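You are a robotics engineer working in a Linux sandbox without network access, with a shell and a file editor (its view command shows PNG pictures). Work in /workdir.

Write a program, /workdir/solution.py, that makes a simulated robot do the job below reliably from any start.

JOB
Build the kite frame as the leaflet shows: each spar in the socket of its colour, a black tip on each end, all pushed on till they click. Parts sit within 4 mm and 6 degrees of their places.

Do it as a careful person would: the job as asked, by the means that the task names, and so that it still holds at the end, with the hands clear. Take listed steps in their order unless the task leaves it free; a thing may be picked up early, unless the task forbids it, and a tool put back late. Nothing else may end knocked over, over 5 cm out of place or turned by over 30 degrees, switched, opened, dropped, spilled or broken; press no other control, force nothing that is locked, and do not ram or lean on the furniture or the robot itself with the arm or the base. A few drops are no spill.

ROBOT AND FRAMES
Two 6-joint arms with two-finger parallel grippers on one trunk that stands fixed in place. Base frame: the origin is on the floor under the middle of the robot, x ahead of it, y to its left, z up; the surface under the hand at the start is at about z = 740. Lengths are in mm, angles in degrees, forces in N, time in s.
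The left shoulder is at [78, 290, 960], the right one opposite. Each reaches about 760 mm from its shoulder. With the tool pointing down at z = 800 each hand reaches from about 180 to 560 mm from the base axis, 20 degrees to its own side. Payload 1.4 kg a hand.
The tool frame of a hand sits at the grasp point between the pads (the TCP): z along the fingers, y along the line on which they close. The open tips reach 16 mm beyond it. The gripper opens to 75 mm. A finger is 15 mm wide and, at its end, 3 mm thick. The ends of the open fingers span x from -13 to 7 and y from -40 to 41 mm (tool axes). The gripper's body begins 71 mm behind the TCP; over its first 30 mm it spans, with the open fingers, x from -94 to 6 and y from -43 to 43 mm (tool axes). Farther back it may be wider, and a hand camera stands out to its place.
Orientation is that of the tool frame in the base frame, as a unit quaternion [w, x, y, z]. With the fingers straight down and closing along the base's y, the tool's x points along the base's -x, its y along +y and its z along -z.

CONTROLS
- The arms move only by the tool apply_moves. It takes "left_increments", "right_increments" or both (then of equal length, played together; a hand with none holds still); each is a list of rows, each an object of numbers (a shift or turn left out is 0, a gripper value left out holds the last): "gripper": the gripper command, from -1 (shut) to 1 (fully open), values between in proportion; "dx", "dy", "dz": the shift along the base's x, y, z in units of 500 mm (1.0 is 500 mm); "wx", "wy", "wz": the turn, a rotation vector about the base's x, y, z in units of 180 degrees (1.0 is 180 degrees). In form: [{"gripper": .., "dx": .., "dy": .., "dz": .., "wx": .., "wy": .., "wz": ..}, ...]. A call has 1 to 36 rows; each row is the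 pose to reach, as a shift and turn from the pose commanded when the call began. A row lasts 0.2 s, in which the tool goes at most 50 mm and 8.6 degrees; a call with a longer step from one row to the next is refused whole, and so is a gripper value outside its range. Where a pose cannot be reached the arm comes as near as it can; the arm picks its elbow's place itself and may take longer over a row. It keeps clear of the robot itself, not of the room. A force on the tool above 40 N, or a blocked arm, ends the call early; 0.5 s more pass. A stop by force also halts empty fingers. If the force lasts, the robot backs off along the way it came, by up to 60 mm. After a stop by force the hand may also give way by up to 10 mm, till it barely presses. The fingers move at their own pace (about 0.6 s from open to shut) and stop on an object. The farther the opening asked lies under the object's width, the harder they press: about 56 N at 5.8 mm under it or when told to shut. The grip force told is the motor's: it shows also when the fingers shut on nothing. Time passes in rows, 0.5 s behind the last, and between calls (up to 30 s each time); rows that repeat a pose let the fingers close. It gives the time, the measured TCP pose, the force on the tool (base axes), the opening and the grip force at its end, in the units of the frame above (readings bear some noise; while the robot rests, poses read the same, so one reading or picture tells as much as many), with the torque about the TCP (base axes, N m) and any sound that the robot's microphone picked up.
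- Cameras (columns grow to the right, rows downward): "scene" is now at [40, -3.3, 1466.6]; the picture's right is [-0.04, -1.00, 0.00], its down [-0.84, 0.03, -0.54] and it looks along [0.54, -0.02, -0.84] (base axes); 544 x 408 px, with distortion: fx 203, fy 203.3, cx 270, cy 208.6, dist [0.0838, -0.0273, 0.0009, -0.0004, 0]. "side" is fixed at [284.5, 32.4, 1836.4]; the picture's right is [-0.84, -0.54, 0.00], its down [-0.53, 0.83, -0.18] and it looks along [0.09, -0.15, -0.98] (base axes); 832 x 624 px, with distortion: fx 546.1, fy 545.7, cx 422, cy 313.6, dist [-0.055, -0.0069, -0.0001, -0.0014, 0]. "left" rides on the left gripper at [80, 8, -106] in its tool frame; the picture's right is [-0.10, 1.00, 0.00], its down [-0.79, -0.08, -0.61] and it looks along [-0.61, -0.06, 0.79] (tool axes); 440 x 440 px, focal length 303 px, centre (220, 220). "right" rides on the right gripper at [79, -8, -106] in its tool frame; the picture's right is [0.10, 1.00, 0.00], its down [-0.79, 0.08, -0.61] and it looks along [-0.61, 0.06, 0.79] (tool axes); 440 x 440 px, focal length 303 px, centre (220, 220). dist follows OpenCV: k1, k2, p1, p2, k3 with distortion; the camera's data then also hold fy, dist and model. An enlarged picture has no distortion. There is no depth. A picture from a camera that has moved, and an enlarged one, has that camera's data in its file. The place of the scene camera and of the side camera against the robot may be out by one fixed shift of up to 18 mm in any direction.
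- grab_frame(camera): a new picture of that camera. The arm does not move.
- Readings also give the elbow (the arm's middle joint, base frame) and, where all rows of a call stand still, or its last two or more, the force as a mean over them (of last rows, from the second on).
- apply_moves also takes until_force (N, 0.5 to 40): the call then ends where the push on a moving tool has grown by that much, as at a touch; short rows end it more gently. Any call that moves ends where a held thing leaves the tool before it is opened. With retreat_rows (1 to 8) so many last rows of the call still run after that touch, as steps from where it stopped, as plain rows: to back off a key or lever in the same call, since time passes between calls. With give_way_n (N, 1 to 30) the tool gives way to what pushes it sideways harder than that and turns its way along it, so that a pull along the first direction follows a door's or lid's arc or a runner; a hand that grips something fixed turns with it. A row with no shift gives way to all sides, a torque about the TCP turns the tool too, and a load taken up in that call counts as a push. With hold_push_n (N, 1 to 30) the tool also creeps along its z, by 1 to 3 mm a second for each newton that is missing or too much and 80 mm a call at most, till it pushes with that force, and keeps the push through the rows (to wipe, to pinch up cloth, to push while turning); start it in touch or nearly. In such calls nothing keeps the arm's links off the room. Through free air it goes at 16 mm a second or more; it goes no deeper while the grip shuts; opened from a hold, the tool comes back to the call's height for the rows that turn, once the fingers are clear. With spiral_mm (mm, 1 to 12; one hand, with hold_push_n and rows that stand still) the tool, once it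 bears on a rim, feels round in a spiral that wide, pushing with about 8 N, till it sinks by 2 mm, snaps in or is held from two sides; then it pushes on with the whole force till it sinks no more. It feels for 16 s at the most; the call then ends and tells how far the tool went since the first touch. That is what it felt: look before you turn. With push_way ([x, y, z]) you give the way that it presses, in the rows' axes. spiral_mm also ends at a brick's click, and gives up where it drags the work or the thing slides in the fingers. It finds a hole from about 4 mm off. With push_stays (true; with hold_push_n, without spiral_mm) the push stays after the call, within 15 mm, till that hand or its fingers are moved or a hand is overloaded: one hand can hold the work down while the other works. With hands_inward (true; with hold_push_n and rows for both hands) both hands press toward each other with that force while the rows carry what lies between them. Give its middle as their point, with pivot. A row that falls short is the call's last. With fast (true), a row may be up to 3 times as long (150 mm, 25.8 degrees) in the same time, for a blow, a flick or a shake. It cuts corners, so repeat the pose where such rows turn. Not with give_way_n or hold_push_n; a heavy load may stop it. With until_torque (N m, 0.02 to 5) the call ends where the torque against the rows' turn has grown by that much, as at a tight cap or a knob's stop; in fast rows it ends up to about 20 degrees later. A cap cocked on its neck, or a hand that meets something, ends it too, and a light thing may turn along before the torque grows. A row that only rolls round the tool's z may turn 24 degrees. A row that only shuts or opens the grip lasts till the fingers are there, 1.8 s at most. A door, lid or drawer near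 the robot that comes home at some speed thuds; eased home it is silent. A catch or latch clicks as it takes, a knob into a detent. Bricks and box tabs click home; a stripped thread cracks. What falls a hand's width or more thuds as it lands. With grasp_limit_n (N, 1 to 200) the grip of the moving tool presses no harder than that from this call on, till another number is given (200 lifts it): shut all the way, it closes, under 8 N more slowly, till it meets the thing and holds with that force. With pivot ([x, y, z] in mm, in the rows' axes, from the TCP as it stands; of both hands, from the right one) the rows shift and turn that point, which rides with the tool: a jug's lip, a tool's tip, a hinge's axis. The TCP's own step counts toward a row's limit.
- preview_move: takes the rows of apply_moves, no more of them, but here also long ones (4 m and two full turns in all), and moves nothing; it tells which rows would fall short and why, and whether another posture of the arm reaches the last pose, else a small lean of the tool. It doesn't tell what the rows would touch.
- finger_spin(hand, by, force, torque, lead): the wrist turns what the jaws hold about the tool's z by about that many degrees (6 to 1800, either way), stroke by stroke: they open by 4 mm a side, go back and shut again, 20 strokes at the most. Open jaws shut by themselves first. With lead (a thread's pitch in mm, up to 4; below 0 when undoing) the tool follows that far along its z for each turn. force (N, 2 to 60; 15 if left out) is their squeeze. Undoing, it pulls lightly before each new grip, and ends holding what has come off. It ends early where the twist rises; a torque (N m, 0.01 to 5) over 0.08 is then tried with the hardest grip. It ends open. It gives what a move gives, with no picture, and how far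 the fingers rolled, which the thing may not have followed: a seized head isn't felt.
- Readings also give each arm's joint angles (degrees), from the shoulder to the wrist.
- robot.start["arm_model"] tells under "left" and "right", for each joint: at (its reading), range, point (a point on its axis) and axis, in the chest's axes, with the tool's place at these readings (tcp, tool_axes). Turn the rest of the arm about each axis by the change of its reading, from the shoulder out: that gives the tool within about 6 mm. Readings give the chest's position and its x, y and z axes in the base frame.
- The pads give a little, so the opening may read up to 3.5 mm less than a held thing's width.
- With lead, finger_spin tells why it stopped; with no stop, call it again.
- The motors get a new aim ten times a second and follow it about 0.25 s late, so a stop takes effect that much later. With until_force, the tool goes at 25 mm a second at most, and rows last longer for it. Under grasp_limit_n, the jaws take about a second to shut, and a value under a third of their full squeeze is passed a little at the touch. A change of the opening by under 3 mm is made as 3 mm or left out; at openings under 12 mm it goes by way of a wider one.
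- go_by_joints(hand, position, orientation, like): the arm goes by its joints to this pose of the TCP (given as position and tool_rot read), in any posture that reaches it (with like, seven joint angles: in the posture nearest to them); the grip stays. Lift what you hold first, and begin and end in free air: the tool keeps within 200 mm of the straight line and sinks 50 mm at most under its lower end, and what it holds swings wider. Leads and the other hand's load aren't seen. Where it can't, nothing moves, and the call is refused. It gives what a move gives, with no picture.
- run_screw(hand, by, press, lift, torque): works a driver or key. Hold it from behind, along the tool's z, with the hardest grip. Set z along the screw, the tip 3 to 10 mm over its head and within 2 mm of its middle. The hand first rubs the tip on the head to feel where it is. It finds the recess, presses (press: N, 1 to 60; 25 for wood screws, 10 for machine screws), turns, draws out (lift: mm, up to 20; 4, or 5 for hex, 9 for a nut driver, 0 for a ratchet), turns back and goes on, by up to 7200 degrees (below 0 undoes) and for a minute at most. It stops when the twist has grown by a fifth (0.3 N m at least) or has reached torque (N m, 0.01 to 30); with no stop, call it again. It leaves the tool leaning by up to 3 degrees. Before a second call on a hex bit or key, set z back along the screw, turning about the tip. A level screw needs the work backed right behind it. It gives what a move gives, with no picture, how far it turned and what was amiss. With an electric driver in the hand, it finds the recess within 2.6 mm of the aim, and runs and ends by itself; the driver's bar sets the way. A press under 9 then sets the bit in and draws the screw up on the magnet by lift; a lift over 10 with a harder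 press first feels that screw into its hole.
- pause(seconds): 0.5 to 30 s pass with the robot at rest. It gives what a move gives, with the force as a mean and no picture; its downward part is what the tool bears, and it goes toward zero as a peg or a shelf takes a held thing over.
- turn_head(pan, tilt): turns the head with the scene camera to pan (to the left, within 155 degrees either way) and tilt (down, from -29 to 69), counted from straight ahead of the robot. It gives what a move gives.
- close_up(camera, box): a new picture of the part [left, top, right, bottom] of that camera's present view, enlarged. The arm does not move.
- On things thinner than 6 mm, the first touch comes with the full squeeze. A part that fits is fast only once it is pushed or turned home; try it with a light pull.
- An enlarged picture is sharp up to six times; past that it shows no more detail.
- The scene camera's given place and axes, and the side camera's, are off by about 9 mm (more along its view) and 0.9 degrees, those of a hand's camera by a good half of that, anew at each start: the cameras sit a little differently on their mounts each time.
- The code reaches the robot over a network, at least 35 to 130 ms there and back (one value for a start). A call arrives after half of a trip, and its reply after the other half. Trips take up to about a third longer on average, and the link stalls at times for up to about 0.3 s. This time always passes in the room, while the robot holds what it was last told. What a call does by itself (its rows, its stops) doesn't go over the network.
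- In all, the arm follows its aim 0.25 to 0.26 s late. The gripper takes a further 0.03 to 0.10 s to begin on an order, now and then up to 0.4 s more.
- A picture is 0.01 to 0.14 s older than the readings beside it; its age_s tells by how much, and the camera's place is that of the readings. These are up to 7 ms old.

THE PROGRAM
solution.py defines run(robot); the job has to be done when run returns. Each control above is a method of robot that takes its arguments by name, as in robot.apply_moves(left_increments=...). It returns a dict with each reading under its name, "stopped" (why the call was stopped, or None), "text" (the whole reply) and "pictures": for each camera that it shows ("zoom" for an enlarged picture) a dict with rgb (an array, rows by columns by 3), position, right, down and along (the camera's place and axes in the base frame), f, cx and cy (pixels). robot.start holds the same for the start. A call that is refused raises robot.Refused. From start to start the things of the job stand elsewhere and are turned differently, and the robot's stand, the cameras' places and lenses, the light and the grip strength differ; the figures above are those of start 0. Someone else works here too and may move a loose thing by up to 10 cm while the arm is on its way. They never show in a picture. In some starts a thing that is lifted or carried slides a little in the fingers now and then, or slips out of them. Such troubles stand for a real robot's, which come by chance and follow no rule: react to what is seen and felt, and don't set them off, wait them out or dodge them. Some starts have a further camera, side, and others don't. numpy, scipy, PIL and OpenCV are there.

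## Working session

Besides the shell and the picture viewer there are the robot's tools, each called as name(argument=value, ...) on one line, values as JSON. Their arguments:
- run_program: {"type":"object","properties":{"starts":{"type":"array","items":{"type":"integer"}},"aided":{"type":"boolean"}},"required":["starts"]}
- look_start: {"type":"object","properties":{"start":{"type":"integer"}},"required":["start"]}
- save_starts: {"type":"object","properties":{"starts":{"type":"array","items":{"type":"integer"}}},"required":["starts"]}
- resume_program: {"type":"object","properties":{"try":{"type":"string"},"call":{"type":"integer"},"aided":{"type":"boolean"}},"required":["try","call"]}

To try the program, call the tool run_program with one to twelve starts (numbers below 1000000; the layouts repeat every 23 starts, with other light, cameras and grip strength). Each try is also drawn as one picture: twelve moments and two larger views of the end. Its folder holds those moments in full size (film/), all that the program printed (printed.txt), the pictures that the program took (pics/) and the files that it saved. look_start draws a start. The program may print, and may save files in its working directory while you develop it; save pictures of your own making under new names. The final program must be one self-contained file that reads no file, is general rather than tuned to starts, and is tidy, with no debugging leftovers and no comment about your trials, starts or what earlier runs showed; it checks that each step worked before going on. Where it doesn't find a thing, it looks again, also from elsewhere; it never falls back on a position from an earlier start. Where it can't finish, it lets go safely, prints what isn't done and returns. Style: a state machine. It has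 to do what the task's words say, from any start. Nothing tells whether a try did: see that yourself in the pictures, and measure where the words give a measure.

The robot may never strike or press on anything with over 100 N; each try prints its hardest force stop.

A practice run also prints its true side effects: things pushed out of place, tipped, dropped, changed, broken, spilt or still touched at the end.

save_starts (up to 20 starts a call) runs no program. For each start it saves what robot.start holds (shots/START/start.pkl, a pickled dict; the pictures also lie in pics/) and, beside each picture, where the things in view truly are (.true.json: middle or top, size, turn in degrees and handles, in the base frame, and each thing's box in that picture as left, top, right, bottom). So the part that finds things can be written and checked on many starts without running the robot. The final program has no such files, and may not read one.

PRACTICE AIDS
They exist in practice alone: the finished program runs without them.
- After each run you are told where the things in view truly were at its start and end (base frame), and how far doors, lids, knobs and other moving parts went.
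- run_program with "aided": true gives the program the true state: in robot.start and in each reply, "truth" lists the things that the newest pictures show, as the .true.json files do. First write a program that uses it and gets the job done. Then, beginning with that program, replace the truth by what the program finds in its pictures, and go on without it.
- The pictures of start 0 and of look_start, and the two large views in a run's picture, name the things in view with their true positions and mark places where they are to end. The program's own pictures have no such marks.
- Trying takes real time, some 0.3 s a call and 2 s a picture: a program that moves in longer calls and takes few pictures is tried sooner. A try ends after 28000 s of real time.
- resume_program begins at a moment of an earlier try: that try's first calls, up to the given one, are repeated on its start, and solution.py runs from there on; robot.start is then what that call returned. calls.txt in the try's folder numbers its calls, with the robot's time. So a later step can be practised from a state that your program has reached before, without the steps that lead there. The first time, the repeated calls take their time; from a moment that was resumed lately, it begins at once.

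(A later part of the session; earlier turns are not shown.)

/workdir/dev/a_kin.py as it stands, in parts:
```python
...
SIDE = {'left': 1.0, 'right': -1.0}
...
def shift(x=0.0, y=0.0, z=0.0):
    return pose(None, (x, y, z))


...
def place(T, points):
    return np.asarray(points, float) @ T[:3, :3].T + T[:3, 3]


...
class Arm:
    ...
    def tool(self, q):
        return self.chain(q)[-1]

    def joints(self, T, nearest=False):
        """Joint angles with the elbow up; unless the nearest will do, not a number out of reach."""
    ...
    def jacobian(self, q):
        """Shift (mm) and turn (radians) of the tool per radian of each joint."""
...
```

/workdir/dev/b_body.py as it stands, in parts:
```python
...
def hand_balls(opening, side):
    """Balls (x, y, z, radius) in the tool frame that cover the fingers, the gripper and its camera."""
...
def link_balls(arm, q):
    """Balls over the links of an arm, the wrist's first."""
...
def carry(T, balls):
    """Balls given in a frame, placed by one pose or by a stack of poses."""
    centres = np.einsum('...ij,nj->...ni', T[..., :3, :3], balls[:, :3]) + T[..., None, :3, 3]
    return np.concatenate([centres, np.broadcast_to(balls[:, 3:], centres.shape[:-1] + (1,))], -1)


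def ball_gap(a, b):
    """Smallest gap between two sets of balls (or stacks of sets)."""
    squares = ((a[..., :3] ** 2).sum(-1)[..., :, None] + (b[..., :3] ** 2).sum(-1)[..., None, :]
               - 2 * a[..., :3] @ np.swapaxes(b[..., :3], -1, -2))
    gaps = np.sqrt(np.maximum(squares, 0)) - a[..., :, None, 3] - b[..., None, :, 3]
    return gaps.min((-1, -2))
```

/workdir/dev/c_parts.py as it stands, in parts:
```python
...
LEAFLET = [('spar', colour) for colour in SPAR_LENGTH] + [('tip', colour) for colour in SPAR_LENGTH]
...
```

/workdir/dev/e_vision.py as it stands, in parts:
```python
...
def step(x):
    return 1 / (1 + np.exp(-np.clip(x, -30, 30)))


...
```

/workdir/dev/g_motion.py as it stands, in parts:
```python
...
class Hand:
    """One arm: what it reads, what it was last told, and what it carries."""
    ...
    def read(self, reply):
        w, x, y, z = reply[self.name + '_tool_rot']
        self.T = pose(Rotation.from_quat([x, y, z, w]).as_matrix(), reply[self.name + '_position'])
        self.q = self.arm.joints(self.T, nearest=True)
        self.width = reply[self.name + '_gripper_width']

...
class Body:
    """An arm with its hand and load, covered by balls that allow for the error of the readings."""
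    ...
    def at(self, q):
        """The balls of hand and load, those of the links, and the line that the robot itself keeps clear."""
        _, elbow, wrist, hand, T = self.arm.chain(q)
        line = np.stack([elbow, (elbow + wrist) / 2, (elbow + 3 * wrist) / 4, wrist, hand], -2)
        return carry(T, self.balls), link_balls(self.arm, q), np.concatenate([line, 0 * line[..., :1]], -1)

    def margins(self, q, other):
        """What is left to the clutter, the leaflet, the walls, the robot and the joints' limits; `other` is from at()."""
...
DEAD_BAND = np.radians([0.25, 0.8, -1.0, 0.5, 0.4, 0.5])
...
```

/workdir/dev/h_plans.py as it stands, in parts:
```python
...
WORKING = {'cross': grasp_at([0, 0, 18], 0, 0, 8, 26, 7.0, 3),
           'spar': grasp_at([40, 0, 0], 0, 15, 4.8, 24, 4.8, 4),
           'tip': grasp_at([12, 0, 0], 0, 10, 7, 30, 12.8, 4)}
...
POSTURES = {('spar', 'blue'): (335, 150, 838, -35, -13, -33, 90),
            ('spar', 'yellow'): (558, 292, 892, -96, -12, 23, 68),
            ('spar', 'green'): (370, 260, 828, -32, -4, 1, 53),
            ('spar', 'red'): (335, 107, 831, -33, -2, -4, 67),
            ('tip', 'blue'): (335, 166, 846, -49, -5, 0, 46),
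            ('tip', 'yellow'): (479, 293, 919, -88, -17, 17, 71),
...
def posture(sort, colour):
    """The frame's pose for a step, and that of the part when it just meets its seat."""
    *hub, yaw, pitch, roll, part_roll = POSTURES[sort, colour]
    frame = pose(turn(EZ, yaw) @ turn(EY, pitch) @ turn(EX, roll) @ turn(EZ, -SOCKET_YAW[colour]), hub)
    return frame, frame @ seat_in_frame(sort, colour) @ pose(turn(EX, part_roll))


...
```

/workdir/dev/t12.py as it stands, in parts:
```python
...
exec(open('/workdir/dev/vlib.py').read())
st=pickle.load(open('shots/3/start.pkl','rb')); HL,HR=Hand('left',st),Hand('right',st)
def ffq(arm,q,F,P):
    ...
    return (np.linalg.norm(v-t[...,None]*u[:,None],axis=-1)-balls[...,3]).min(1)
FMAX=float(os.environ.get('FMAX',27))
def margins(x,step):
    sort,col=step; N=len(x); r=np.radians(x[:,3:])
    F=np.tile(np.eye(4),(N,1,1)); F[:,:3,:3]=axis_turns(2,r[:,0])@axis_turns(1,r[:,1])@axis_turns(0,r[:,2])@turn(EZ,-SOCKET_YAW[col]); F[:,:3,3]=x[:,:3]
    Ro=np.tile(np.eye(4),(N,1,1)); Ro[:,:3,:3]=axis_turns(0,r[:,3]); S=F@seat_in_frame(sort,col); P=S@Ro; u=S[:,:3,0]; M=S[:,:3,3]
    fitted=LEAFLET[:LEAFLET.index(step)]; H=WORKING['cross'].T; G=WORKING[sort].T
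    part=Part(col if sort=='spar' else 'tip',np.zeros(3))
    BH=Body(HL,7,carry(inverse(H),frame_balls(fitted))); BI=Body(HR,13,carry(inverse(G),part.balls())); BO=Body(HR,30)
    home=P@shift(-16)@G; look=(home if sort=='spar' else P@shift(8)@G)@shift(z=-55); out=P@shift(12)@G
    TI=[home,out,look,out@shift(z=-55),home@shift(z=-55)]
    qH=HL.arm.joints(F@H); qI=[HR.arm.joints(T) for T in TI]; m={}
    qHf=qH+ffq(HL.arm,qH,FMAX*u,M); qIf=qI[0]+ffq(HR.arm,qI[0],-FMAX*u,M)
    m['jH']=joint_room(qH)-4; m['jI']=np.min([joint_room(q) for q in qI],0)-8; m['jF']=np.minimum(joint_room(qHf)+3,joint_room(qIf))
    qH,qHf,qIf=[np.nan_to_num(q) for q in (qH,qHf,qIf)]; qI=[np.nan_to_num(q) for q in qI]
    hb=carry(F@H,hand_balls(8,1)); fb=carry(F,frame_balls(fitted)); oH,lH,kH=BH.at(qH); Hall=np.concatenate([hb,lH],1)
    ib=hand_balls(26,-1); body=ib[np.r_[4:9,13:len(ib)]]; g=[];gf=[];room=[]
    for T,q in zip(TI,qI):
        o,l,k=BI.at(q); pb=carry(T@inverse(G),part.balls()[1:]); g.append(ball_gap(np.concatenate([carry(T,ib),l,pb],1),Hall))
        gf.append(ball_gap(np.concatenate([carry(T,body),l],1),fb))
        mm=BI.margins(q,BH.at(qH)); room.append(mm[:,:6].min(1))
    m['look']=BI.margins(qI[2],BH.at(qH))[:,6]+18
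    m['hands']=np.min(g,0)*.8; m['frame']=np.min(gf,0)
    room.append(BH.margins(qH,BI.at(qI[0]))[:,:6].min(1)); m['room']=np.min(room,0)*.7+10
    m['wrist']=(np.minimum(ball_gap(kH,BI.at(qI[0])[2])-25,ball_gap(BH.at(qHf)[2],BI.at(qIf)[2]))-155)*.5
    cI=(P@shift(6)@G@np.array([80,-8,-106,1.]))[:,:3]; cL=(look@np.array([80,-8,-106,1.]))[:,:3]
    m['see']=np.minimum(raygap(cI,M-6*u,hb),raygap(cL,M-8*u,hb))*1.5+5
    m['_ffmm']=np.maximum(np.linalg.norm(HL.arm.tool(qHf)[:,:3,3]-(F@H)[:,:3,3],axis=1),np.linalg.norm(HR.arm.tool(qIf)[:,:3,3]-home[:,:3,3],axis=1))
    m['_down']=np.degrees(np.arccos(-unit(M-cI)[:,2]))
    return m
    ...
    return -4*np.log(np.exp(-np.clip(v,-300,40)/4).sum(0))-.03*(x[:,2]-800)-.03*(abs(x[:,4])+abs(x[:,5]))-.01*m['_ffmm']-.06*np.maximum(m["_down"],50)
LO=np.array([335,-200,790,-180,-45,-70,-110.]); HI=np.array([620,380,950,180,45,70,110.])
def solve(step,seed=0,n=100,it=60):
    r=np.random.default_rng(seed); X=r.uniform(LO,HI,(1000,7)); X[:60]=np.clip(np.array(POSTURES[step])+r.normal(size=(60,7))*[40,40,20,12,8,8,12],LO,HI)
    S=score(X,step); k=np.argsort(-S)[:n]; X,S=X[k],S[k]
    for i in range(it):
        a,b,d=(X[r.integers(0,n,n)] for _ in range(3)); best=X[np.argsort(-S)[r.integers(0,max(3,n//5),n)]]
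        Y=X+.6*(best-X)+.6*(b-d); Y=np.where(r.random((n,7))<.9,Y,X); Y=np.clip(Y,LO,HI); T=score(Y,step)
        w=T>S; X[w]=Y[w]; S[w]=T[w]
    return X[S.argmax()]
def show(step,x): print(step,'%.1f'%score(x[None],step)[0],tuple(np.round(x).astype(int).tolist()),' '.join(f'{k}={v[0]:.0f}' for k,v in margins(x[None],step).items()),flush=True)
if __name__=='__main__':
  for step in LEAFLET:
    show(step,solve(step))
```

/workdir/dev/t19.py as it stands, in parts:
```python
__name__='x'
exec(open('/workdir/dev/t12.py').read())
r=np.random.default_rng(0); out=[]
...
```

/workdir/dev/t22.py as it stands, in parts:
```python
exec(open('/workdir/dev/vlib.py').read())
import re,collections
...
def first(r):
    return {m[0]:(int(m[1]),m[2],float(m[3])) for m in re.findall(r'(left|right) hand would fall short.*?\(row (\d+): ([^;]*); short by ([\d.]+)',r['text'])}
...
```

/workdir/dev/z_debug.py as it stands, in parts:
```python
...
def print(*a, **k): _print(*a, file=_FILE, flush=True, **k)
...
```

```bash
cd /workdir; export OMP_NUM_THREADS=1 OPENBLAS_NUM_THREADS=1; cat > dev/t23.py <<'E'
__name__='x'
exec(open('/workdir/dev/t22.py').read())
B={n:Body(H[n],5) for n in SIDE}
def gap(ql,qr):
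    a=np.concatenate([carry(H['left'].arm.tool(ql),hand_balls(5,1)[18:]),link_balls(H['left'].arm,ql)],-2)
    b=np.concatenate([carry(H['right'].arm.tool(qr),hand_balls(5,-1)[18:]),link_balls(H['right'].arm,qr)],-2)
    return ball_gap(a,b)
g=gap(np.array([h[0] for h in hit]),np.array([h[1] for h in hit])); print('hit gaps',np.percentile(g,[0,5,25,50,75,95,99,100]))
out=[]
for r in R:
    f=first(r); k=min([v[0] for v in f.values()],default=len(r['rl'])+1)
    if k<8: continue
    g=gap(r['rl'][5:k-1],r['rr'][5:k-1]); out.append((g.min(),g.argmin()+6,k,g[0],r['step'],[int(abs(r[k]).sum()>0) for k in ('fH','fI')],{n:(v[0],v[1][-12:],v[2]) for n,v in f.items()}))
out.sort(key=lambda o:o[0]); print(np.percentile([o[0] for o in out],[0,1,5,10,25,50]))
for o in out[:30]: print('%.0f'%o[0],o[1],o[2],'%.0f'%o[3],*o[4:])
E
python3 dev/t23.py | tr -d "'"
```

```text
hit gaps [-36.71 -24.   -15.43  -9.23  -1.94  11.2   17.84  34.4 ]
[-58.53 -44.88 -29.07 -21.02  -6.31  14.78]
-59 22 34 -24 (spar, red) [1, 1] {left: (34, is stretched, 10.0)}
-54 19 25 -4 (spar, green) [1, 1] {left: (25, he shoulder), 11.0)}
-53 26 37 -4 (spar, red) [1, 1] {}
-51 31 37 -13 (spar, green) [1, 1] {}
-50 25 37 -13 (spar, green) [1, 1] {}
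-50 28 37 -14 (spar, green) [1, 1] {}
-49 21 37 -13 (spar, green) [1, 1] {}
-48 27 37 -14 (spar, green) [1, 1] {}
-47 24 37 -11 (spar, green) [1, 1] {}
-47 31 37 0 (spar, red) [1, 1] {}
-46 23 37 -14 (spar, green) [1, 1] {}
-46 21 37 -14 (spar, green) [1, 1] {}
-45 29 37 1 (spar, red) [1, 1] {}
-45 24 37 -15 (spar, green) [1, 1] {}
-45 18 37 -2 (spar, green) [1, 1] {}
-45 25 37 -14 (spar, green) [1, 1] {}
-44 30 37 -14 (spar, green) [1, 1] {}
-44 26 37 -15 (spar, green) [1, 1] {}
-44 26 37 -7 (spar, red) [1, 1] {}
-43 29 37 -13 (spar, green) [1, 1] {}
-43 24 29 -15 (spar, green) [1, 1] {left: (33, he other arm, 4.0), right: (29, he other arm, 6.0)}
-43 21 34 -22 (spar, red) [1, 1] {right: (34, "robots body", 7.0)}
-42 21 37 -15 (spar, green) [1, 1] {}
-42 23 32 -10 (spar, green) [1, 1] {right: (32, "robots body", 9.0)}
-42 24 37 -15 (spar, green) [1, 1] {}
-42 20 27 -9 (spar, green) [1, 1] {right: (27, "robots body", 5.0)}
-42 24 27 -12 (spar, green) [1, 1] {left: (27, he other arm, 5.0)}
-41 20 22 -16 (spar, red) [1, 1] {left: (22, he shoulder), 9.0)}
-40 26 34 9 (spar, red) [1, 1] {left: (34, this posture, 9.0)}
-39 23 26 2 (spar, yellow) [0, 1] {right: (26, he other arm, 6.0)}
```

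```bash
cd /workdir; export OMP_NUM_THREADS=1 OPENBLAS_NUM_THREADS=1; cat >> dev/t23.py <<'E'
print('-----')
mode=lambda r:tuple(int(abs(r[k]).sum()>0) for k in ('fH','fI'))
P=[0,5,25,50,75,95,100]
for md in ((1,0),(0,1),(1,1)):
    hs=[h for h in hit if mode(h[5])==md]
    g=gap(np.array([h[0] for h in hs]),np.array([h[1] for h in hs])); print(md,len(hs),'hit gaps',np.percentile(g,P), collections.Counter(tuple(h[4]) for h in hs))
    print('    free min',np.percentile([o[0] for o in out if tuple(o[5])==md],[0,1,5,10,25,50]))
for r in R:
    f=first(r)
    if mode(r)==(1,1) and r['step'][1]=='green':
        g=gap(r['rl'][5:],r['rr'][5:])
        if g.min()<-30: print(g[1::2].astype(int),re.sub(r'hand would fall short|the arm would meet|; no clear.*|; another.*','',r['text']).replace('\n',' ')[:150])
E
python3 dev/t23.py | tr -d "'" | sed -n '/-----/,$p' | head -40
```

```text
-----
(1, 0) 98 hit gaps [-31.8  -21.65 -13.21  -5.13   3.84  15.    24.67] Counter({(left,): 98})
    free min [-31.32 -28.39 -21.37 -16.91   0.42  23.71]
(0, 1) 121 hit gaps [-36.71 -26.47 -16.97 -11.07  -5.01   5.31  14.16] Counter({(right,): 121})
    free min [-39.41 -34.15 -27.27 -21.73  -8.93   5.77]
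(1, 1) 192 hit gaps [-32.48 -21.69 -15.86  -8.24  -1.39   9.15  34.4 ] Counter({(left,): 133, (right,): 50, (left, right): 9})
    free min [-58.53 -47.82 -36.84 -23.94  -6.48  13.63]
[-15 -16  -7 -21 -33 -46 -44 -45 -41 -37 -39 -34 -22  -8   7] left : row 8, 9, 10 (row 8:  the other arm; short by 8.0 mm and 2.0 degrees right : row 9, 10 (row 9:  the other arm; short by 9.0 mm and 2.0 degrees
[-13 -18  -8   0   0  -2 -18 -32 -51 -63 -45 -26  -8  10  28] left : row 18, 19, 20 (row 18:  the other arm; short by 9.0 mm and 2.0 degrees right : row 19, 20 (row 19:  the other arm; short by 7.0 mm and 1.0 deg
[-11 -20 -12  -1   4   7   0  -2 -14 -26 -37 -45 -47 -41 -32] left : row 32 (row 32:  the other arm; short by 4.0 mm and 1.0 degrees right : row 22, 23, 24, 25, 26, 27, 28, 29, 30, 31, 32 (row 22:  the other arm;
[-15 -29 -18 -15  -9  -2 -14 -28 -40 -38 -24  -9   6  20  33] every row is in reach
[ 73  69  59  44  30  16   3  -9 -21 -30 -36 -35 -30 -21 -14] right : row 20, 21, 22, 23, 24, 25, 26, 27, 28, 29, 30, 31, 32, 33, 34, 35, 36 (row 20:  the other arm; short by 4.0 mm and 1.0 degrees
[-13 -24 -17 -14 -14 -11 -10 -12 -27 -40 -48 -43 -31 -19  -6] every row is in reach
[-12 -22 -11  -4   0   4  -2 -11 -14 -25 -38 -48 -51 -45 -44] every row is in reach
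[ -7 -15  -8  -6  -5  -3 -11 -24 -33 -41 -40 -30 -17  -4   7] left : row 20 (row 20:  the other arm; short by 5.0 mm and 1.0 degrees
[-14 -18 -19 -25 -27 -24 -20 -19 -10 -19 -30 -41 -42 -39 -35] every row is in reach
[  0   0  11  13   3 -14 -29 -31 -19   0  21  44  67  88 107] left : row 16, 17, 18 (row 16:  the other arm; short by 3.0 mm and 1.0 degrees right : row 17, 18, 35, 36 (row 17:  the other arm; short by 9.0 mm and
[ -1   0   8   6 -16 -39 -41 -19   8  36  63  81  88  97 108] every row is in reach
[-13 -24 -15 -12  -9  -6 -24 -32 -26 -21 -11   2   6  -2  -9] left : row 20, 21 (row 20:  the other arm; short by 8.0 mm and 2.0 degrees right : row 19, 20 (row 19:  the other arm; short by 5.0 mm and 1.0 degrees
[-15 -35 -23 -15 -10  -8 -10 -28 -42 -37 -22  -9  -6 -15 -23] left : row 33 (row 33:  the other arm; short by 4.0 mm and 1.0 degrees right : row 29, 30, 31, 32, 33 (row 29:  the other arm; short by 6.0 mm and 1.0
[-12 -16 -11 -10 -14 -34 -45 -45 -48 -49 -30  -9   3  15  20] every row is in reach
[ -9  -9   9  11  -8 -23 -34 -26  -7  15  40  65  86 107 119] left : row 16 (row 16:  the other arm; short by 7.0 mm and 1.0 degrees right : row 15, 16 (row 15:  the other arm; short by 9.0 mm and 2.0 degrees
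[ 12  11  13  15  15  16   8  -4 -17 -28 -37 -38 -32 -22 -11] left : row 22 (row 22:  the other arm; short by 6.0 mm and 1.0 degrees
[-14 -18 -13  -8  -5 -10 -29 -41 -51 -39 -20  -8   5  20  36] left : row 16, 17, 18 (row 16:  the other arm; short by 8.0 mm and 2.0 degrees right : row 17, 18 (row 17:  the other arm; short by 9.0 mm and 1.0 deg
[-12 -15  -3  -4 -21 -46 -58 -41 -12  17  47  63  74  87 102] left : row 16 (row 16:  the other arm; short by 8.0 mm and 2.0 degrees right : row 15, 16 (row 15:  the other arm; short by 11.0 mm and 2.0 degrees
[ -7 -16  -8  -7  -5 -10 -27 -32 -27 -21  -9   5  20  28  21] every row is in reach
[ -3  -4   5   6 -15 -39 -54 -38 -14  10  34  47  64  73  80] left : row 25, 26, 27, 28, 29, 30, 31, 32, 33, 34, 35, 36 (row 25: joint 6 at its end (1 is at the shoulder); short by 11.0 mm and 3.0 degrees
[ -8 -11   3  10   7 -16 -36 -37 -18   4  27  35  36  37  40] right : row 27, 28, 29, 30, 31, 32, 33, 34, 35, 36 (row 27:  the robots body; short by 5.0 mm and 1.0 degrees
[-12 -17 -11   1   7  14  12  -1 -13 -24 -32 -32 -26 -17  -5] every row is in reach
[-13 -21 -18 -15 -11 -10 -12 -31 -40 -42 -48 -46 -34 -31 -23] every row is in reach
[ -2  -5   4   6  -6 -29 -46 -33 -11  10  30  47  57  68  78] left : row 17, 18 (row 17:  the other arm; short by 9.0 mm and 2.0 degrees right : row 16, 17 (row 16:  the other arm; short by 10.0 mm and 2.0 degree
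[-12 -17  -4   6  15  17   0 -15 -27 -31 -24 -11   3  18  32] left : row 21, 22, 23 (row 21:  the other arm; short by 5.0 mm and 1.0 degrees right : row 22, 23 (row 22:  the other arm; short by 9.0 mm and 2.0 deg
[-15 -25 -12  -6  -3 -15 -32 -42 -36 -20  -2  16  35  44  54] every row is in reach
[-14 -16   2   5  -6 -27 -52 -55 -30  -5  19  45  65  74  84] left : row 16, 17 (row 16:  the other arm; short by 13.0 mm and 3.0 degrees right : row 16, 17 (row 16:  the other arm; short by 8.0 mm and 2.0 degree
[-10 -17  -7  -1   4   7  -9 -26 -41 -46 -34 -19  -4  10  25] left : row 20, 21, 22 (row 20:  the other arm; short by 7.0 mm and 2.0 degrees right : row 21, 22 (row 21:  the other arm; short by 8.0 mm and 2.0 deg
[-13 -18 -12  -8  -5 -17 -38 -49 -37 -22  -4  14  29  45  50] left : row 17, 18, 19 (row 17:  the other arm; short by 5.0 mm and 1.0 degrees right : row 18, 19, 34 (row 18:  the other arm; short by 9.0 mm and 2.0
[ -8 -12  -6   4   9  15   8  -5 -18 -29 -35 -34 -26 -15  -3] every row is in reach
[-15 -20 -15 -13 -14 -15 -14 -21 -20 -22 -35 -44 -47 -43 -45] left : row 18, 19, 20 (row 18:  the other arm; short by 4.0 mm and 1.0 degrees right : row 19 (row 19:  the other arm; short by 5.0 mm and 1.0 degrees
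[-13 -21 -12  -1   4   9   6  -1 -11 -21 -29 -34 -33 -29 -22] right : row 22, 23, 24, 25 (row 22:  the other arm; short by 6.0 mm and 1.0 degrees
[-15 -26 -15  -7  -6  -9 -19 -34 -43 -38 -24  -8   7  21  29] left : row 18, 19, 20 (row 18:  the other arm; short by 5.0 mm and 1.0 degrees right : row 19, 20 (row 19:  the other arm; short by 7.0 mm and 1.0 deg
```

```bash
cd /workdir; export OMP_NUM_THREADS=1 OPENBLAS_NUM_THREADS=1; cat > dev/t24.py <<'E'
__name__='x'
exec(open('/workdir/dev/t22.py').read())
hitq=[];fr=[]
for r in R:
    f=first(r)
    if 'right' in f and 'body' in f['right'][1] and f['right'][0]>7: hitq.append(r['rr'][f['right'][0]-1])
    fr+=list(r['rr'][6:f.get('right',(37,))[0]-1])
hitq=np.array(hitq); fr=np.array(fr)[::3]
B=Body(H['right'],5); far=B.at(H['left'].q)
m=B.margins(hitq,far); print(np.percentile(m,[0,10,50,90,100],axis=0))
m=B.margins(fr,far); print(np.percentile(m,[0,1,10,50],axis=0))
T=H['right'].arm.tool(hitq)
for q,t in list(zip(hitq,T))[::8]: print(np.degrees(q).round(),'tcp',t[:3,3].round(),'cam',place(t,[80,-8,-106]).round())
E
python3 dev/t24.py
```

```text
[[-102.71  317.59  174.22  -47.46  -48.95   26.25  -90.84 -113.65   12.86]
 [ -40.49  323.24  233.06  -19.18   13.5    57.01  -78.24   35.58   64.08]
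 [   0.71  338.17  350.52  -12.18   54.36   99.8   -75.75  102.43  116.45]
 [  40.06  396.49  418.05    0.37  103.22  160.49  -73.33  186.29  182.29]
 [  63.63  427.18  446.08    5.3   119.18  188.35  -72.1   230.59  249.86]]
[[-185.67   14.09  141.41  -57.85  -83.37  -12.24 -103.99 -142.37  -21.27]
 [ -60.56   88.29  208.44  -11.18    4.     19.72  -91.3  -108.51    9.26]
 [ -18.24  149.59  271.82   18.9    79.28   52.09  -85.77  -35.28   41.37]
 [  36.07  235.96  354.2    77.23  170.25  102.33  -80.1    63.24  106.92]]
[ 47.  17. 128.  33. -27.  61.] tcp [168. -26. 841.] cam [126. -54. 964.]
[ 66.  52.  77.  32. -26.  82.] tcp [169. 220. 819.] cam [122. 173. 935.]
[ 67.  41. 114. -29. -20.  95.] tcp [173. 223. 841.] cam [ 97. 143. 915.]
[ 53.  42. 119. -31. -15.  64.] tcp [289. 139. 781.] cam [187.  67. 827.]
[ 61.  34. 106.  34. -17.  62.] tcp [167.  66. 805.] cam [111.  34. 922.]
[ 66.  84.  57. -47.  -6.  81.] tcp [294. 382. 814.] cam [187. 303. 801.]
[ 72.  50.  82.   0. -16.  82.] tcp [166. 303. 857.] cam [ 90. 217. 926.]
[ 72.  57.  81. -18. -21.  88.] tcp [161. 332. 851.] cam [ 91. 234. 906.]
[ 69.  74.  51.   1. -33.  80.] tcp [171. 358. 819.] cam [123. 249. 880.]
[ 56.  56.  96.  -1. -60.  60.] tcp [173. 163. 801.] cam [169.  52. 874.]
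[ 64.  73.  63. -20. -59.  90.] tcp [175. 308. 850.] cam [169. 183. 896.]
[ 46.  48. 129. -65. -43.  84.] tcp [259. 119. 828.] cam [181.  17. 862.]
[ 55.  58.  96.  13. -51.  49.] tcp [177. 123. 752.] cam [168.  28. 845.]
[ 58.  39. 114. -15. -46.  82.] tcp [169. 164. 855.] cam [135.  66. 938.]
[ 58.  53.  99. -32. -25.  69.] tcp [268. 241. 812.] cam [184. 144. 845.]
[ 69.  50. 101. -35. -22.  93.] tcp [169. 281. 849.] cam [ 96. 184. 903.]
[ 74.  51.  74.  35.   9. 101.] tcp [192. 238. 811.] cam [ 93. 239. 901.]
[ 57.  67.  99. -71. -41.  90.] tcp [243. 238. 825.] cam [178. 122. 830.]
[ 68.  65.  95. -57.  44.  79.] tcp [366. 242. 806.] cam [236. 263. 789.]
[ 35.  33. 119.  47. -45.  33.] tcp [176. -52. 841.] cam [ 177. -112.  959.]
[ 52.  59. 112. -44. -65.  70.] tcp [187. 137. 788.] cam [171.  10. 826.]
[ 61.  59.  65.  51. -38.  68.] tcp [173. 189. 828.] cam [157. 142. 952.]
[ 37.  43. 141. -70. -50.  76.] tcp [261.  49. 833.] cam [180. -54. 861.]
[ 62.  53. 105. -42. -45.  86.] tcp [170. 228. 836.] cam [129. 110. 883.]
[ 74.  52.  89. -26.  37.  86.] tcp [302. 296. 866.] cam [169. 293. 870.]
[ 72.  56.  87. -38.   4.  73.] tcp [236. 344. 881.] cam [125. 270. 875.]
```

```bash
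cd /workdir; export OMP_NUM_THREADS=1 OPENBLAS_NUM_THREADS=1; python3 - <<'E'
s=open('dev/t12.py').read()
s=s.replace("""    cI=(P@shift(6)""","""    def core(h,q): return np.concatenate([carry(h.arm.tool(q),hand_balls(5,SIDE[h.name])[18:]),link_balls(h.arm,q)[:,:8]],1)
    g=[]; a0,b0=core(HL,qH),core(HR,qI[0]); pl=[]
    for k in (.25,.45,.65,.82,1):
        ql,qr=qH+k*(qHf-qH),qI[0]+k*(qIf-qI[0]); a,b=core(HL,ql),core(HR,qr); g+=[ball_gap(a,b),ball_gap(a,b0),ball_gap(a0,b)]
    m['pass']=(np.min(g,0)-4)*.7
    m['plate']=np.minimum(Body(HR,5).margins(qIf,BH.at(qH))[:,3:6].min(1),Body(HL,5).margins(qHf,BI.at(qI[0]))[:,3:6].min(1))*.7+3
    cI=(P@shift(6)""")
s=s.replace("LO=np.array([335,-200,790,-180,-45,-70,-110.]); HI=np.array([620,380,950,180,45,70,110.])","LO=np.array([300,-200,790,-180,-90,-110,-180.]); HI=np.array([620,380,1100,180,90,110,180.])")
s=s.replace("X=r.uniform(LO,HI,(1000,7)); X[:60]","X=r.uniform(LO,HI,(3000,7)); X[:15]").replace("size=(60,7)","size=(15,7)")
s=s.replace("""  for step in LEAFLET:
    show(step,solve(step))""","""  for step in [tuple(a.split(':')) for a in sys.argv[1:]] or LEAFLET:
    show(step,np.array(POSTURES[step],float))
    for seed in range(3): show(step,solve(step,seed))""")
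s=s.replace("os.environ.get('FMAX',27)","os.environ.get('FMAX',24)")
open('dev/t12.py','w').write(s)
E
(time python3 dev/t12.py spar:green spar:blue > /tmp/a.txt) 2>&1 | grep real & python3 dev/t12.py spar:red spar:yellow > /tmp/b.txt; wait; cat /tmp/a.txt /tmp/b.txt
```

```text
real	1m57.311s
('spar', 'green') -6.5 (370, 260, 828, -32, -4, 1, 53) jH=40 jI=31 jF=39 look=38 hands=19 frame=49 room=30 wrist=34 pass=-0 plate=23 see=31 _ffmm=185 _down=57
('spar', 'green') 10.5 (450, 73, 828, -52, -13, 1, 62) jH=39 jI=37 jF=45 look=34 hands=19 frame=34 room=29 wrist=43 pass=28 plate=41 see=32 _ffmm=201 _down=67
('spar', 'green') 10.5 (432, 64, 832, -51, -9, 0, 61) jH=33 jI=35 jF=43 look=35 hands=19 frame=37 room=30 wrist=42 pass=26 plate=38 see=32 _ffmm=198 _down=64
('spar', 'green') 10.5 (448, 69, 827, -53, -11, 1, 61) jH=35 jI=35 jF=43 look=34 hands=19 frame=36 room=29 wrist=42 pass=27 plate=43 see=32 _ffmm=198 _down=66
('spar', 'blue') 9.1 (335, 150, 838, -35, -13, -33, 90) jH=33 jI=39 jF=43 look=34 hands=22 frame=49 room=33 wrist=45 pass=24 plate=20 see=41 _ffmm=157 _down=61
('spar', 'blue') 13.5 (301, 42, 844, -30, -2, -52, 99) jH=33 jI=39 jF=34 look=34 hands=22 frame=49 room=33 wrist=53 pass=30 plate=42 see=43 _ffmm=124 _down=50
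('spar', 'blue') 13.5 (300, 40, 844, -30, -2, -52, 99) jH=32 jI=39 jF=34 look=34 hands=22 frame=49 room=33 wrist=54 pass=30 plate=42 see=43 _ffmm=123 _down=50
('spar', 'blue') 13.5 (300, 44, 844, -30, -2, -52, 99) jH=33 jI=39 jF=34 look=34 hands=22 frame=49 room=34 wrist=54 pass=30 plate=41 see=43 _ffmm=124 _down=50
('spar', 'red') -9.1 (335, 107, 831, -33, -2, -4, 67) jH=32 jI=35 jF=32 look=30 hands=19 frame=23 room=20 wrist=20 pass=-2 plate=12 see=33 _ffmm=216 _down=66
('spar', 'red') 6.6 (360, -14, 928, -26, -12, -55, 110) jH=30 jI=33 jF=30 look=30 hands=19 frame=32 room=31 wrist=63 pass=36 plate=39 see=41 _ffmm=168 _down=59
('spar', 'red') 6.6 (309, 16, 931, -24, -7, -57, 109) jH=28 jI=34 jF=30 look=30 hands=19 frame=31 room=30 wrist=62 pass=37 plate=37 see=41 _ffmm=158 _down=56
('spar', 'red') 6.6 (359, -15, 927, -26, -12, -55, 109) jH=30 jI=33 jF=31 look=30 hands=19 frame=31 room=31 wrist=63 pass=36 plate=39 see=41 _ffmm=169 _down=59
('spar', 'yellow') -5.8 (558, 292, 892, -96, -12, 23, 68) jH=35 jI=28 jF=38 look=36 hands=24 frame=49 room=35 wrist=49 pass=5 plate=39 see=38 _ffmm=159 _down=94
('spar', 'yellow') 7.5 (515, 295, 890, -82, -13, 8, 80) jH=25 jI=27 jF=32 look=35 hands=24 frame=49 room=30 wrist=59 pass=23 plate=32 see=40 _ffmm=179 _down=91
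('spar', 'yellow') 7.6 (508, 286, 885, -82, -11, 6, 80) jH=24 jI=24 jF=31 look=35 hands=24 frame=49 room=34 wrist=60 pass=23 plate=29 see=40 _ffmm=172 _down=90
('spar', 'yellow') 7.6 (500, 260, 886, -86, -13, 6, 80) jH=24 jI=24 jF=31 look=35 hands=24 frame=49 room=29 wrist=59 pass=24 plate=29 see=40 _ffmm=161 _down=89
```

```bash
cd /workdir; export OMP_NUM_THREADS=1 OPENBLAS_NUM_THREADS=1; cat > dev/t25.py <<'E'
exec(open('/workdir/dev/vlib.py').read())
st=pickle.load(open('shots/3/start.pkl','rb')); HL,HR=Hand('left',st),Hand('right',st)
def rep(step,x):
    POSTURES[step]=x; F,P=posture(*step); q=HR.arm.joints(P@WORKING[step[0]].T); J=HR.arm.jacobian(q); T=HR.arm.tool(q)
    Jp=P[:3,:3].T@(J[:3]+np.cross(J[3:].T,P[:3,3]-T[:3,3]).T)
    E=Jp*DEAD_BAND; best=min((np.linalg.norm((E@s)[1:]),s) for s in itertools.product((1,-1),repeat=6))
    print(step,np.degrees(q).round(),'sum',E.sum(1),'rms',np.sqrt((E[1:]**2).sum()).round(1),'best %.1f'%best[0],best[1], 'each',np.linalg.norm(E[1:],axis=0).round(1))
for s in LEAFLET: rep(s,POSTURES[s])
rep(('spar','green'),(432, 64, 832, -51, -9, 0, 61)); rep(('spar','blue'),(300, 44, 844, -30, -2, -52, 99)); rep(('spar','red'),(309, 16, 931, -24, -7, -57, 109)); rep(('spar','yellow'),(500, 260, 886, -86, -13, 6, 80))
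E
python3 dev/t25.py
```

```text
('spar', 'blue') [ 40.  33. 114. -20. -20.  70.] sum [-0.96  0.24 -4.16] rms 10.6 best 2.5 (-1, -1, -1, -1, 1, 1) each [0.5 6.7 7.9 1.9 1.  0.7]
('spar', 'yellow') [ 54.  68.  68. -42.  46.  80.] sum [-3.04 -2.71  0.98] rms 13.9 best 0.8 (-1, -1, -1, 1, -1, 1) each [ 2.7 10.1  8.8  2.3  0.9  0.7]
('spar', 'green') [ 45.  58.  74.  -2. -23.  78.] sum [-1.54 -1.05 -3.88] rms 11.9 best 2.2 (-1, -1, -1, -1, 1, -1) each [0.2 8.5 7.9 1.8 0.9 0.7]
('spar', 'red') [ 31.  40. 121. -37. -37.  74.] sum [ 0.14 -0.62 -4.56] rms 9.6 best 2.6 (-1, 1, 1, 1, -1, 1) each [0.2 6.3 7.  1.5 1.  0.7]
('tip', 'blue') [ 19.  33. 103.   3. -22.  70.] sum [-0.32  0.7  -3.86] rms 10.5 best 2.5 (-1, 1, 1, 1, -1, -1) each [0.4 6.8 7.7 1.8 0.7 0.5]
('tip', 'yellow') [ 55.  41. 103. -47.  44.  78.] sum [-3.99 -1.31 -0.55] rms 12.0 best 1.0 (-1, -1, -1, -1, 1, -1) each [2.  8.1 8.3 2.1 0.7 0.5]
('tip', 'green') [ 32.  50.  77.  13. -25.  70.] sum [-0.77 -0.22 -3.93] rms 11.0 best 2.2 (-1, 1, 1, 1, -1, 1) each [0.5 7.8 7.5 1.7 0.7 0.5]
('tip', 'red') [  9.  23. 104.  17. -33.  46.] sum [ 0.8   0.77 -3.34] rms 8.4 best 1.6 (-1, 1, 1, 1, -1, -1) each [1.  5.7 5.9 1.3 1.  0.5]
('spar', 'green') [ 24.  36. 120. -33. -23.  74.] sum [-0.8  -0.22 -4.4 ] rms 10.5 best 2.7 (-1, -1, -1, -1, 1, -1) each [0.4 6.7 7.8 1.8 1.  0.7]
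('spar', 'blue') [ 27.  26. 122.  -3. -36.  61.] sum [ 0.75  1.03 -3.79] rms 8.7 best 1.9 (-1, 1, 1, 1, -1, -1) each [0.3 5.3 6.7 1.4 1.  0.7]
('spar', 'red') [ 23.  15. 113.  17. -41.  49.] sum [ 1.15  1.18 -3.17] rms 7.7 best 1.2 (-1, 1, 1, 1, -1, -1) each [0.6 4.9 5.7 1.2 1.1 0.7]
('spar', 'yellow') [ 54.  53.  94. -48.  35.  83.] sum [-3.63 -2.19 -0.57] rms 13.3 best 1.4 (-1, -1, -1, 1, -1, 1) each [2.2 9.3 8.8 2.4 0.9 0.7]
```

```bash
cd /workdir; grep -h "aligned\|wobble\|shiver\|plain\|comp\|const" runs/02[0-2]*/log.txt | cut -c1-200; cat dev/e8.py
```

```text
aligned [ 7.  -0.4 -1. ]
out wobble [35.9  0.4 -0.7] [ -7 -30 -10   5  -5  -4]
wobble [36.8 -0.2 -0.9] [  3 -13 -18 -15  -8  -4]
shiver -12 [24.7 -0.1 -0.9] [  2 -13 -31  13  -6   4]
shiver 12 [37.3  1.  -0. ] [  4 -36  22 -18  -5   6]
wobble [36.  -0.1 -2.4] [  4 -26 -14 -33   4   0]
wobble -6 [31.2  0.1 -0.6] [  4 -13 -10 -18 -15   0]
wobble -6 [24.7  0.9  0.5] [ -3 -30  21 -21 -10   1]
wobble 12 [35.2 -0.7 -0.4] [ -7 -16  -5 -32  17   3]
plain -20 [ 258  -12  174 -217  209  161] [17.7  0.  -0.1] [ 19 -22  37 -70  28  49]
plain 20 [-258   12 -174  217 -209 -161] [34.9  0.3 -1.5] [-24 -10 -59  41 -52 -25]
wobble [36.4  0.1 -1.3] [ 10 -32  11 -45  20   9]
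comp 1.0 -6 [29.5 -0.3 -3.5] [  27 -102   65  -79   32   46]
   wobble [31.1 -0.   0.9] [  5 -12  29 -55   7  30]
comp 1.0 -6 [24.4 -1.  -3. ] [ 40 -91  56 -74  53  32]
   wobble [24.6 -0.2 -0.7] [  3 -10 -15 -21  -7  -4]
comp 1.0 12 [38.3  0.5  1.7] [-12  65 -98  89 -33  -9]
   wobble [36.3 -0.3 -0.5] [  1  -9 -11 -25  -4   5]
comp 0.7 -6 [29.8 -0.7 -0.8] [ 14 -61  54 -65  26  51]
   wobble [30.2 -0.6  0.3] [  0  -4 -16  -6   6  -6]
comp 0.7 -6 [25.2 -0.9  0. ] [  31  -54   78 -105   43   48]
   wobble [24.1 -0.2 -0.6] [  5 -22   0 -20  19   9]
comp 0.7 12 [35.6 -0.  -1. ] [-15  30 -92  49 -12 -42]
   wobble [35.4 -0.4 -0.9] [ -6 -12 -26   2   1   6]
const (2.5, -2.5) -12 [24.6 -5.6 -6.7] [ -20 -135   64  -67  -41  -13] [24.6 -8.8 -2. ] [-27 -59  12  -1 -19  -9]
const (2.5, -2.5) 12 [ 38.  -17.2  -5.4] [ -35 -103   49  -70  -46  -39] [ 39.4 -19.   -5. ] [-14 -69  13 -38 -24 -14]
const (2, -2) -12 [ 28.8 -25.5  -5.6] [-32 -92  41 -57 -66 -52] [ 29.9 -27.6  -4.9] [-12 -55  16 -40 -28   2]
const (2, -2) 12 [ 42.4 -35.3  -6.1] [-18 -79  45 -78 -16 -33] [ 43.6 -36.1  -7. ] [ -2 -61 -15   8 -13  -7]
const (3, -3) -12 [ 31.2 -46.5 -10.6] [ -34 -100   -5    2  -54  -32] [ 33.3 -49.   -7.8] [-12 -43  -3 -27 -26 -25]
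const (3, -3) 12 [ 46.6 -58.2 -11.2] [ -15 -113   72  -84  -27  -23] [ 46.1 -61.3 -10. ] [-20 -50   3 -20 -19 -14]
def DEV_MAIN(j):
    rig=j.rig; _LOG['state']='x'; W=rig.fixed['side']; out=[]
    th=rig.robot.start['truth']; th=th if isinstance(th,list) else th
    pickle.dump(th,open('truth.pkl','wb'))
    for p in ((478,-197,759),(540,-238,759),(445,-135,759),(630,-255,759),(495,-128,759),(440,-214,759),(531,52,755),(425,-386,761),(560,-290,759),(615,-205,759)):
        c=W.project(place(inverse(W.T),np.array(p,float)))
        for k in range(2): rig.close_up('side',[c[0]-64,c[1]-48,c[0]+64,c[1]+48])
```

```bash
cd /workdir; export OMP_NUM_THREADS=1 OPENBLAS_NUM_THREADS=1; sed -i 's/for seed in range(3)/for seed in range(2)/' dev/t12.py; export FMAX=26; python3 dev/t12.py tip:green tip:blue > /tmp/a.txt & python3 dev/t12.py tip:red tip:yellow > /tmp/b.txt; wait; cat /tmp/a.txt /tmp/b.txt
```

```text
('tip', 'green') 10.4 (335, 206, 845, -34, -2, 1, 44) jH=35 jI=39 jF=41 look=43 hands=72 frame=31 room=21 wrist=41 pass=19 plate=46 see=192 _ffmm=209 _down=51
('tip', 'green') 20.1 (346, 148, 851, -40, -5, -1, 53) jH=35 jI=39 jF=40 look=43 hands=79 frame=31 room=37 wrist=61 pass=40 plate=50 see=202 _ffmm=211 _down=59
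('tip', 'green') 20.1 (345, 141, 853, -41, -5, -1, 53) jH=35 jI=40 jF=41 look=43 hands=79 frame=31 room=37 wrist=61 pass=40 plate=51 see=202 _ffmm=211 _down=59
('tip', 'blue') 18.3 (335, 166, 846, -49, -5, 0, 46) jH=35 jI=39 jF=44 look=38 hands=74 frame=31 room=30 wrist=41 pass=32 plate=53 see=205 _ffmm=214 _down=54
('tip', 'blue') 20.0 (356, 122, 847, -56, -6, 2, 44) jH=35 jI=39 jF=45 look=38 hands=73 frame=31 room=36 wrist=43 pass=38 plate=55 see=203 _ffmm=215 _down=54
('tip', 'blue') 20.0 (356, 118, 848, -56, -7, 2, 44) jH=35 jI=40 jF=46 look=38 hands=73 frame=31 room=36 wrist=43 pass=38 plate=55 see=203 _ffmm=216 _down=55
('tip', 'red') 7.7 (335, 0, 880, -36, -12, -18, 66) jH=35 jI=44 jF=35 look=43 hands=51 frame=31 room=19 wrist=38 pass=22 plate=44 see=168 _ffmm=243 _down=59
('tip', 'red') 15.0 (355, -100, 909, -36, -18, -35, 87) jH=36 jI=36 jF=35 look=40 hands=76 frame=31 room=36 wrist=64 pass=33 plate=40 see=198 _ffmm=243 _down=64
('tip', 'red') 15.0 (355, -102, 910, -37, -19, -34, 86) jH=35 jI=36 jF=35 look=41 hands=76 frame=31 room=36 wrist=64 pass=33 plate=41 see=198 _ffmm=246 _down=65
('tip', 'yellow') 6.0 (479, 293, 919, -88, -17, 17, 71) jH=31 jI=29 jF=37 look=46 hands=65 frame=31 room=35 wrist=72 pass=39 plate=19 see=178 _ffmm=166 _down=96
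('tip', 'yellow') 10.4 (457, 290, 961, -86, -19, 19, 67) jH=29 jI=29 jF=34 look=46 hands=62 frame=31 room=39 wrist=67 pass=41 plate=33 see=173 _ffmm=167 _down=95
('tip', 'yellow') 10.4 (467, 278, 959, -88, -16, 19, 69) jH=29 jI=29 jF=34 look=46 hands=63 frame=31 room=45 wrist=70 pass=41 plate=32 see=175 _ffmm=161 _down=95
```

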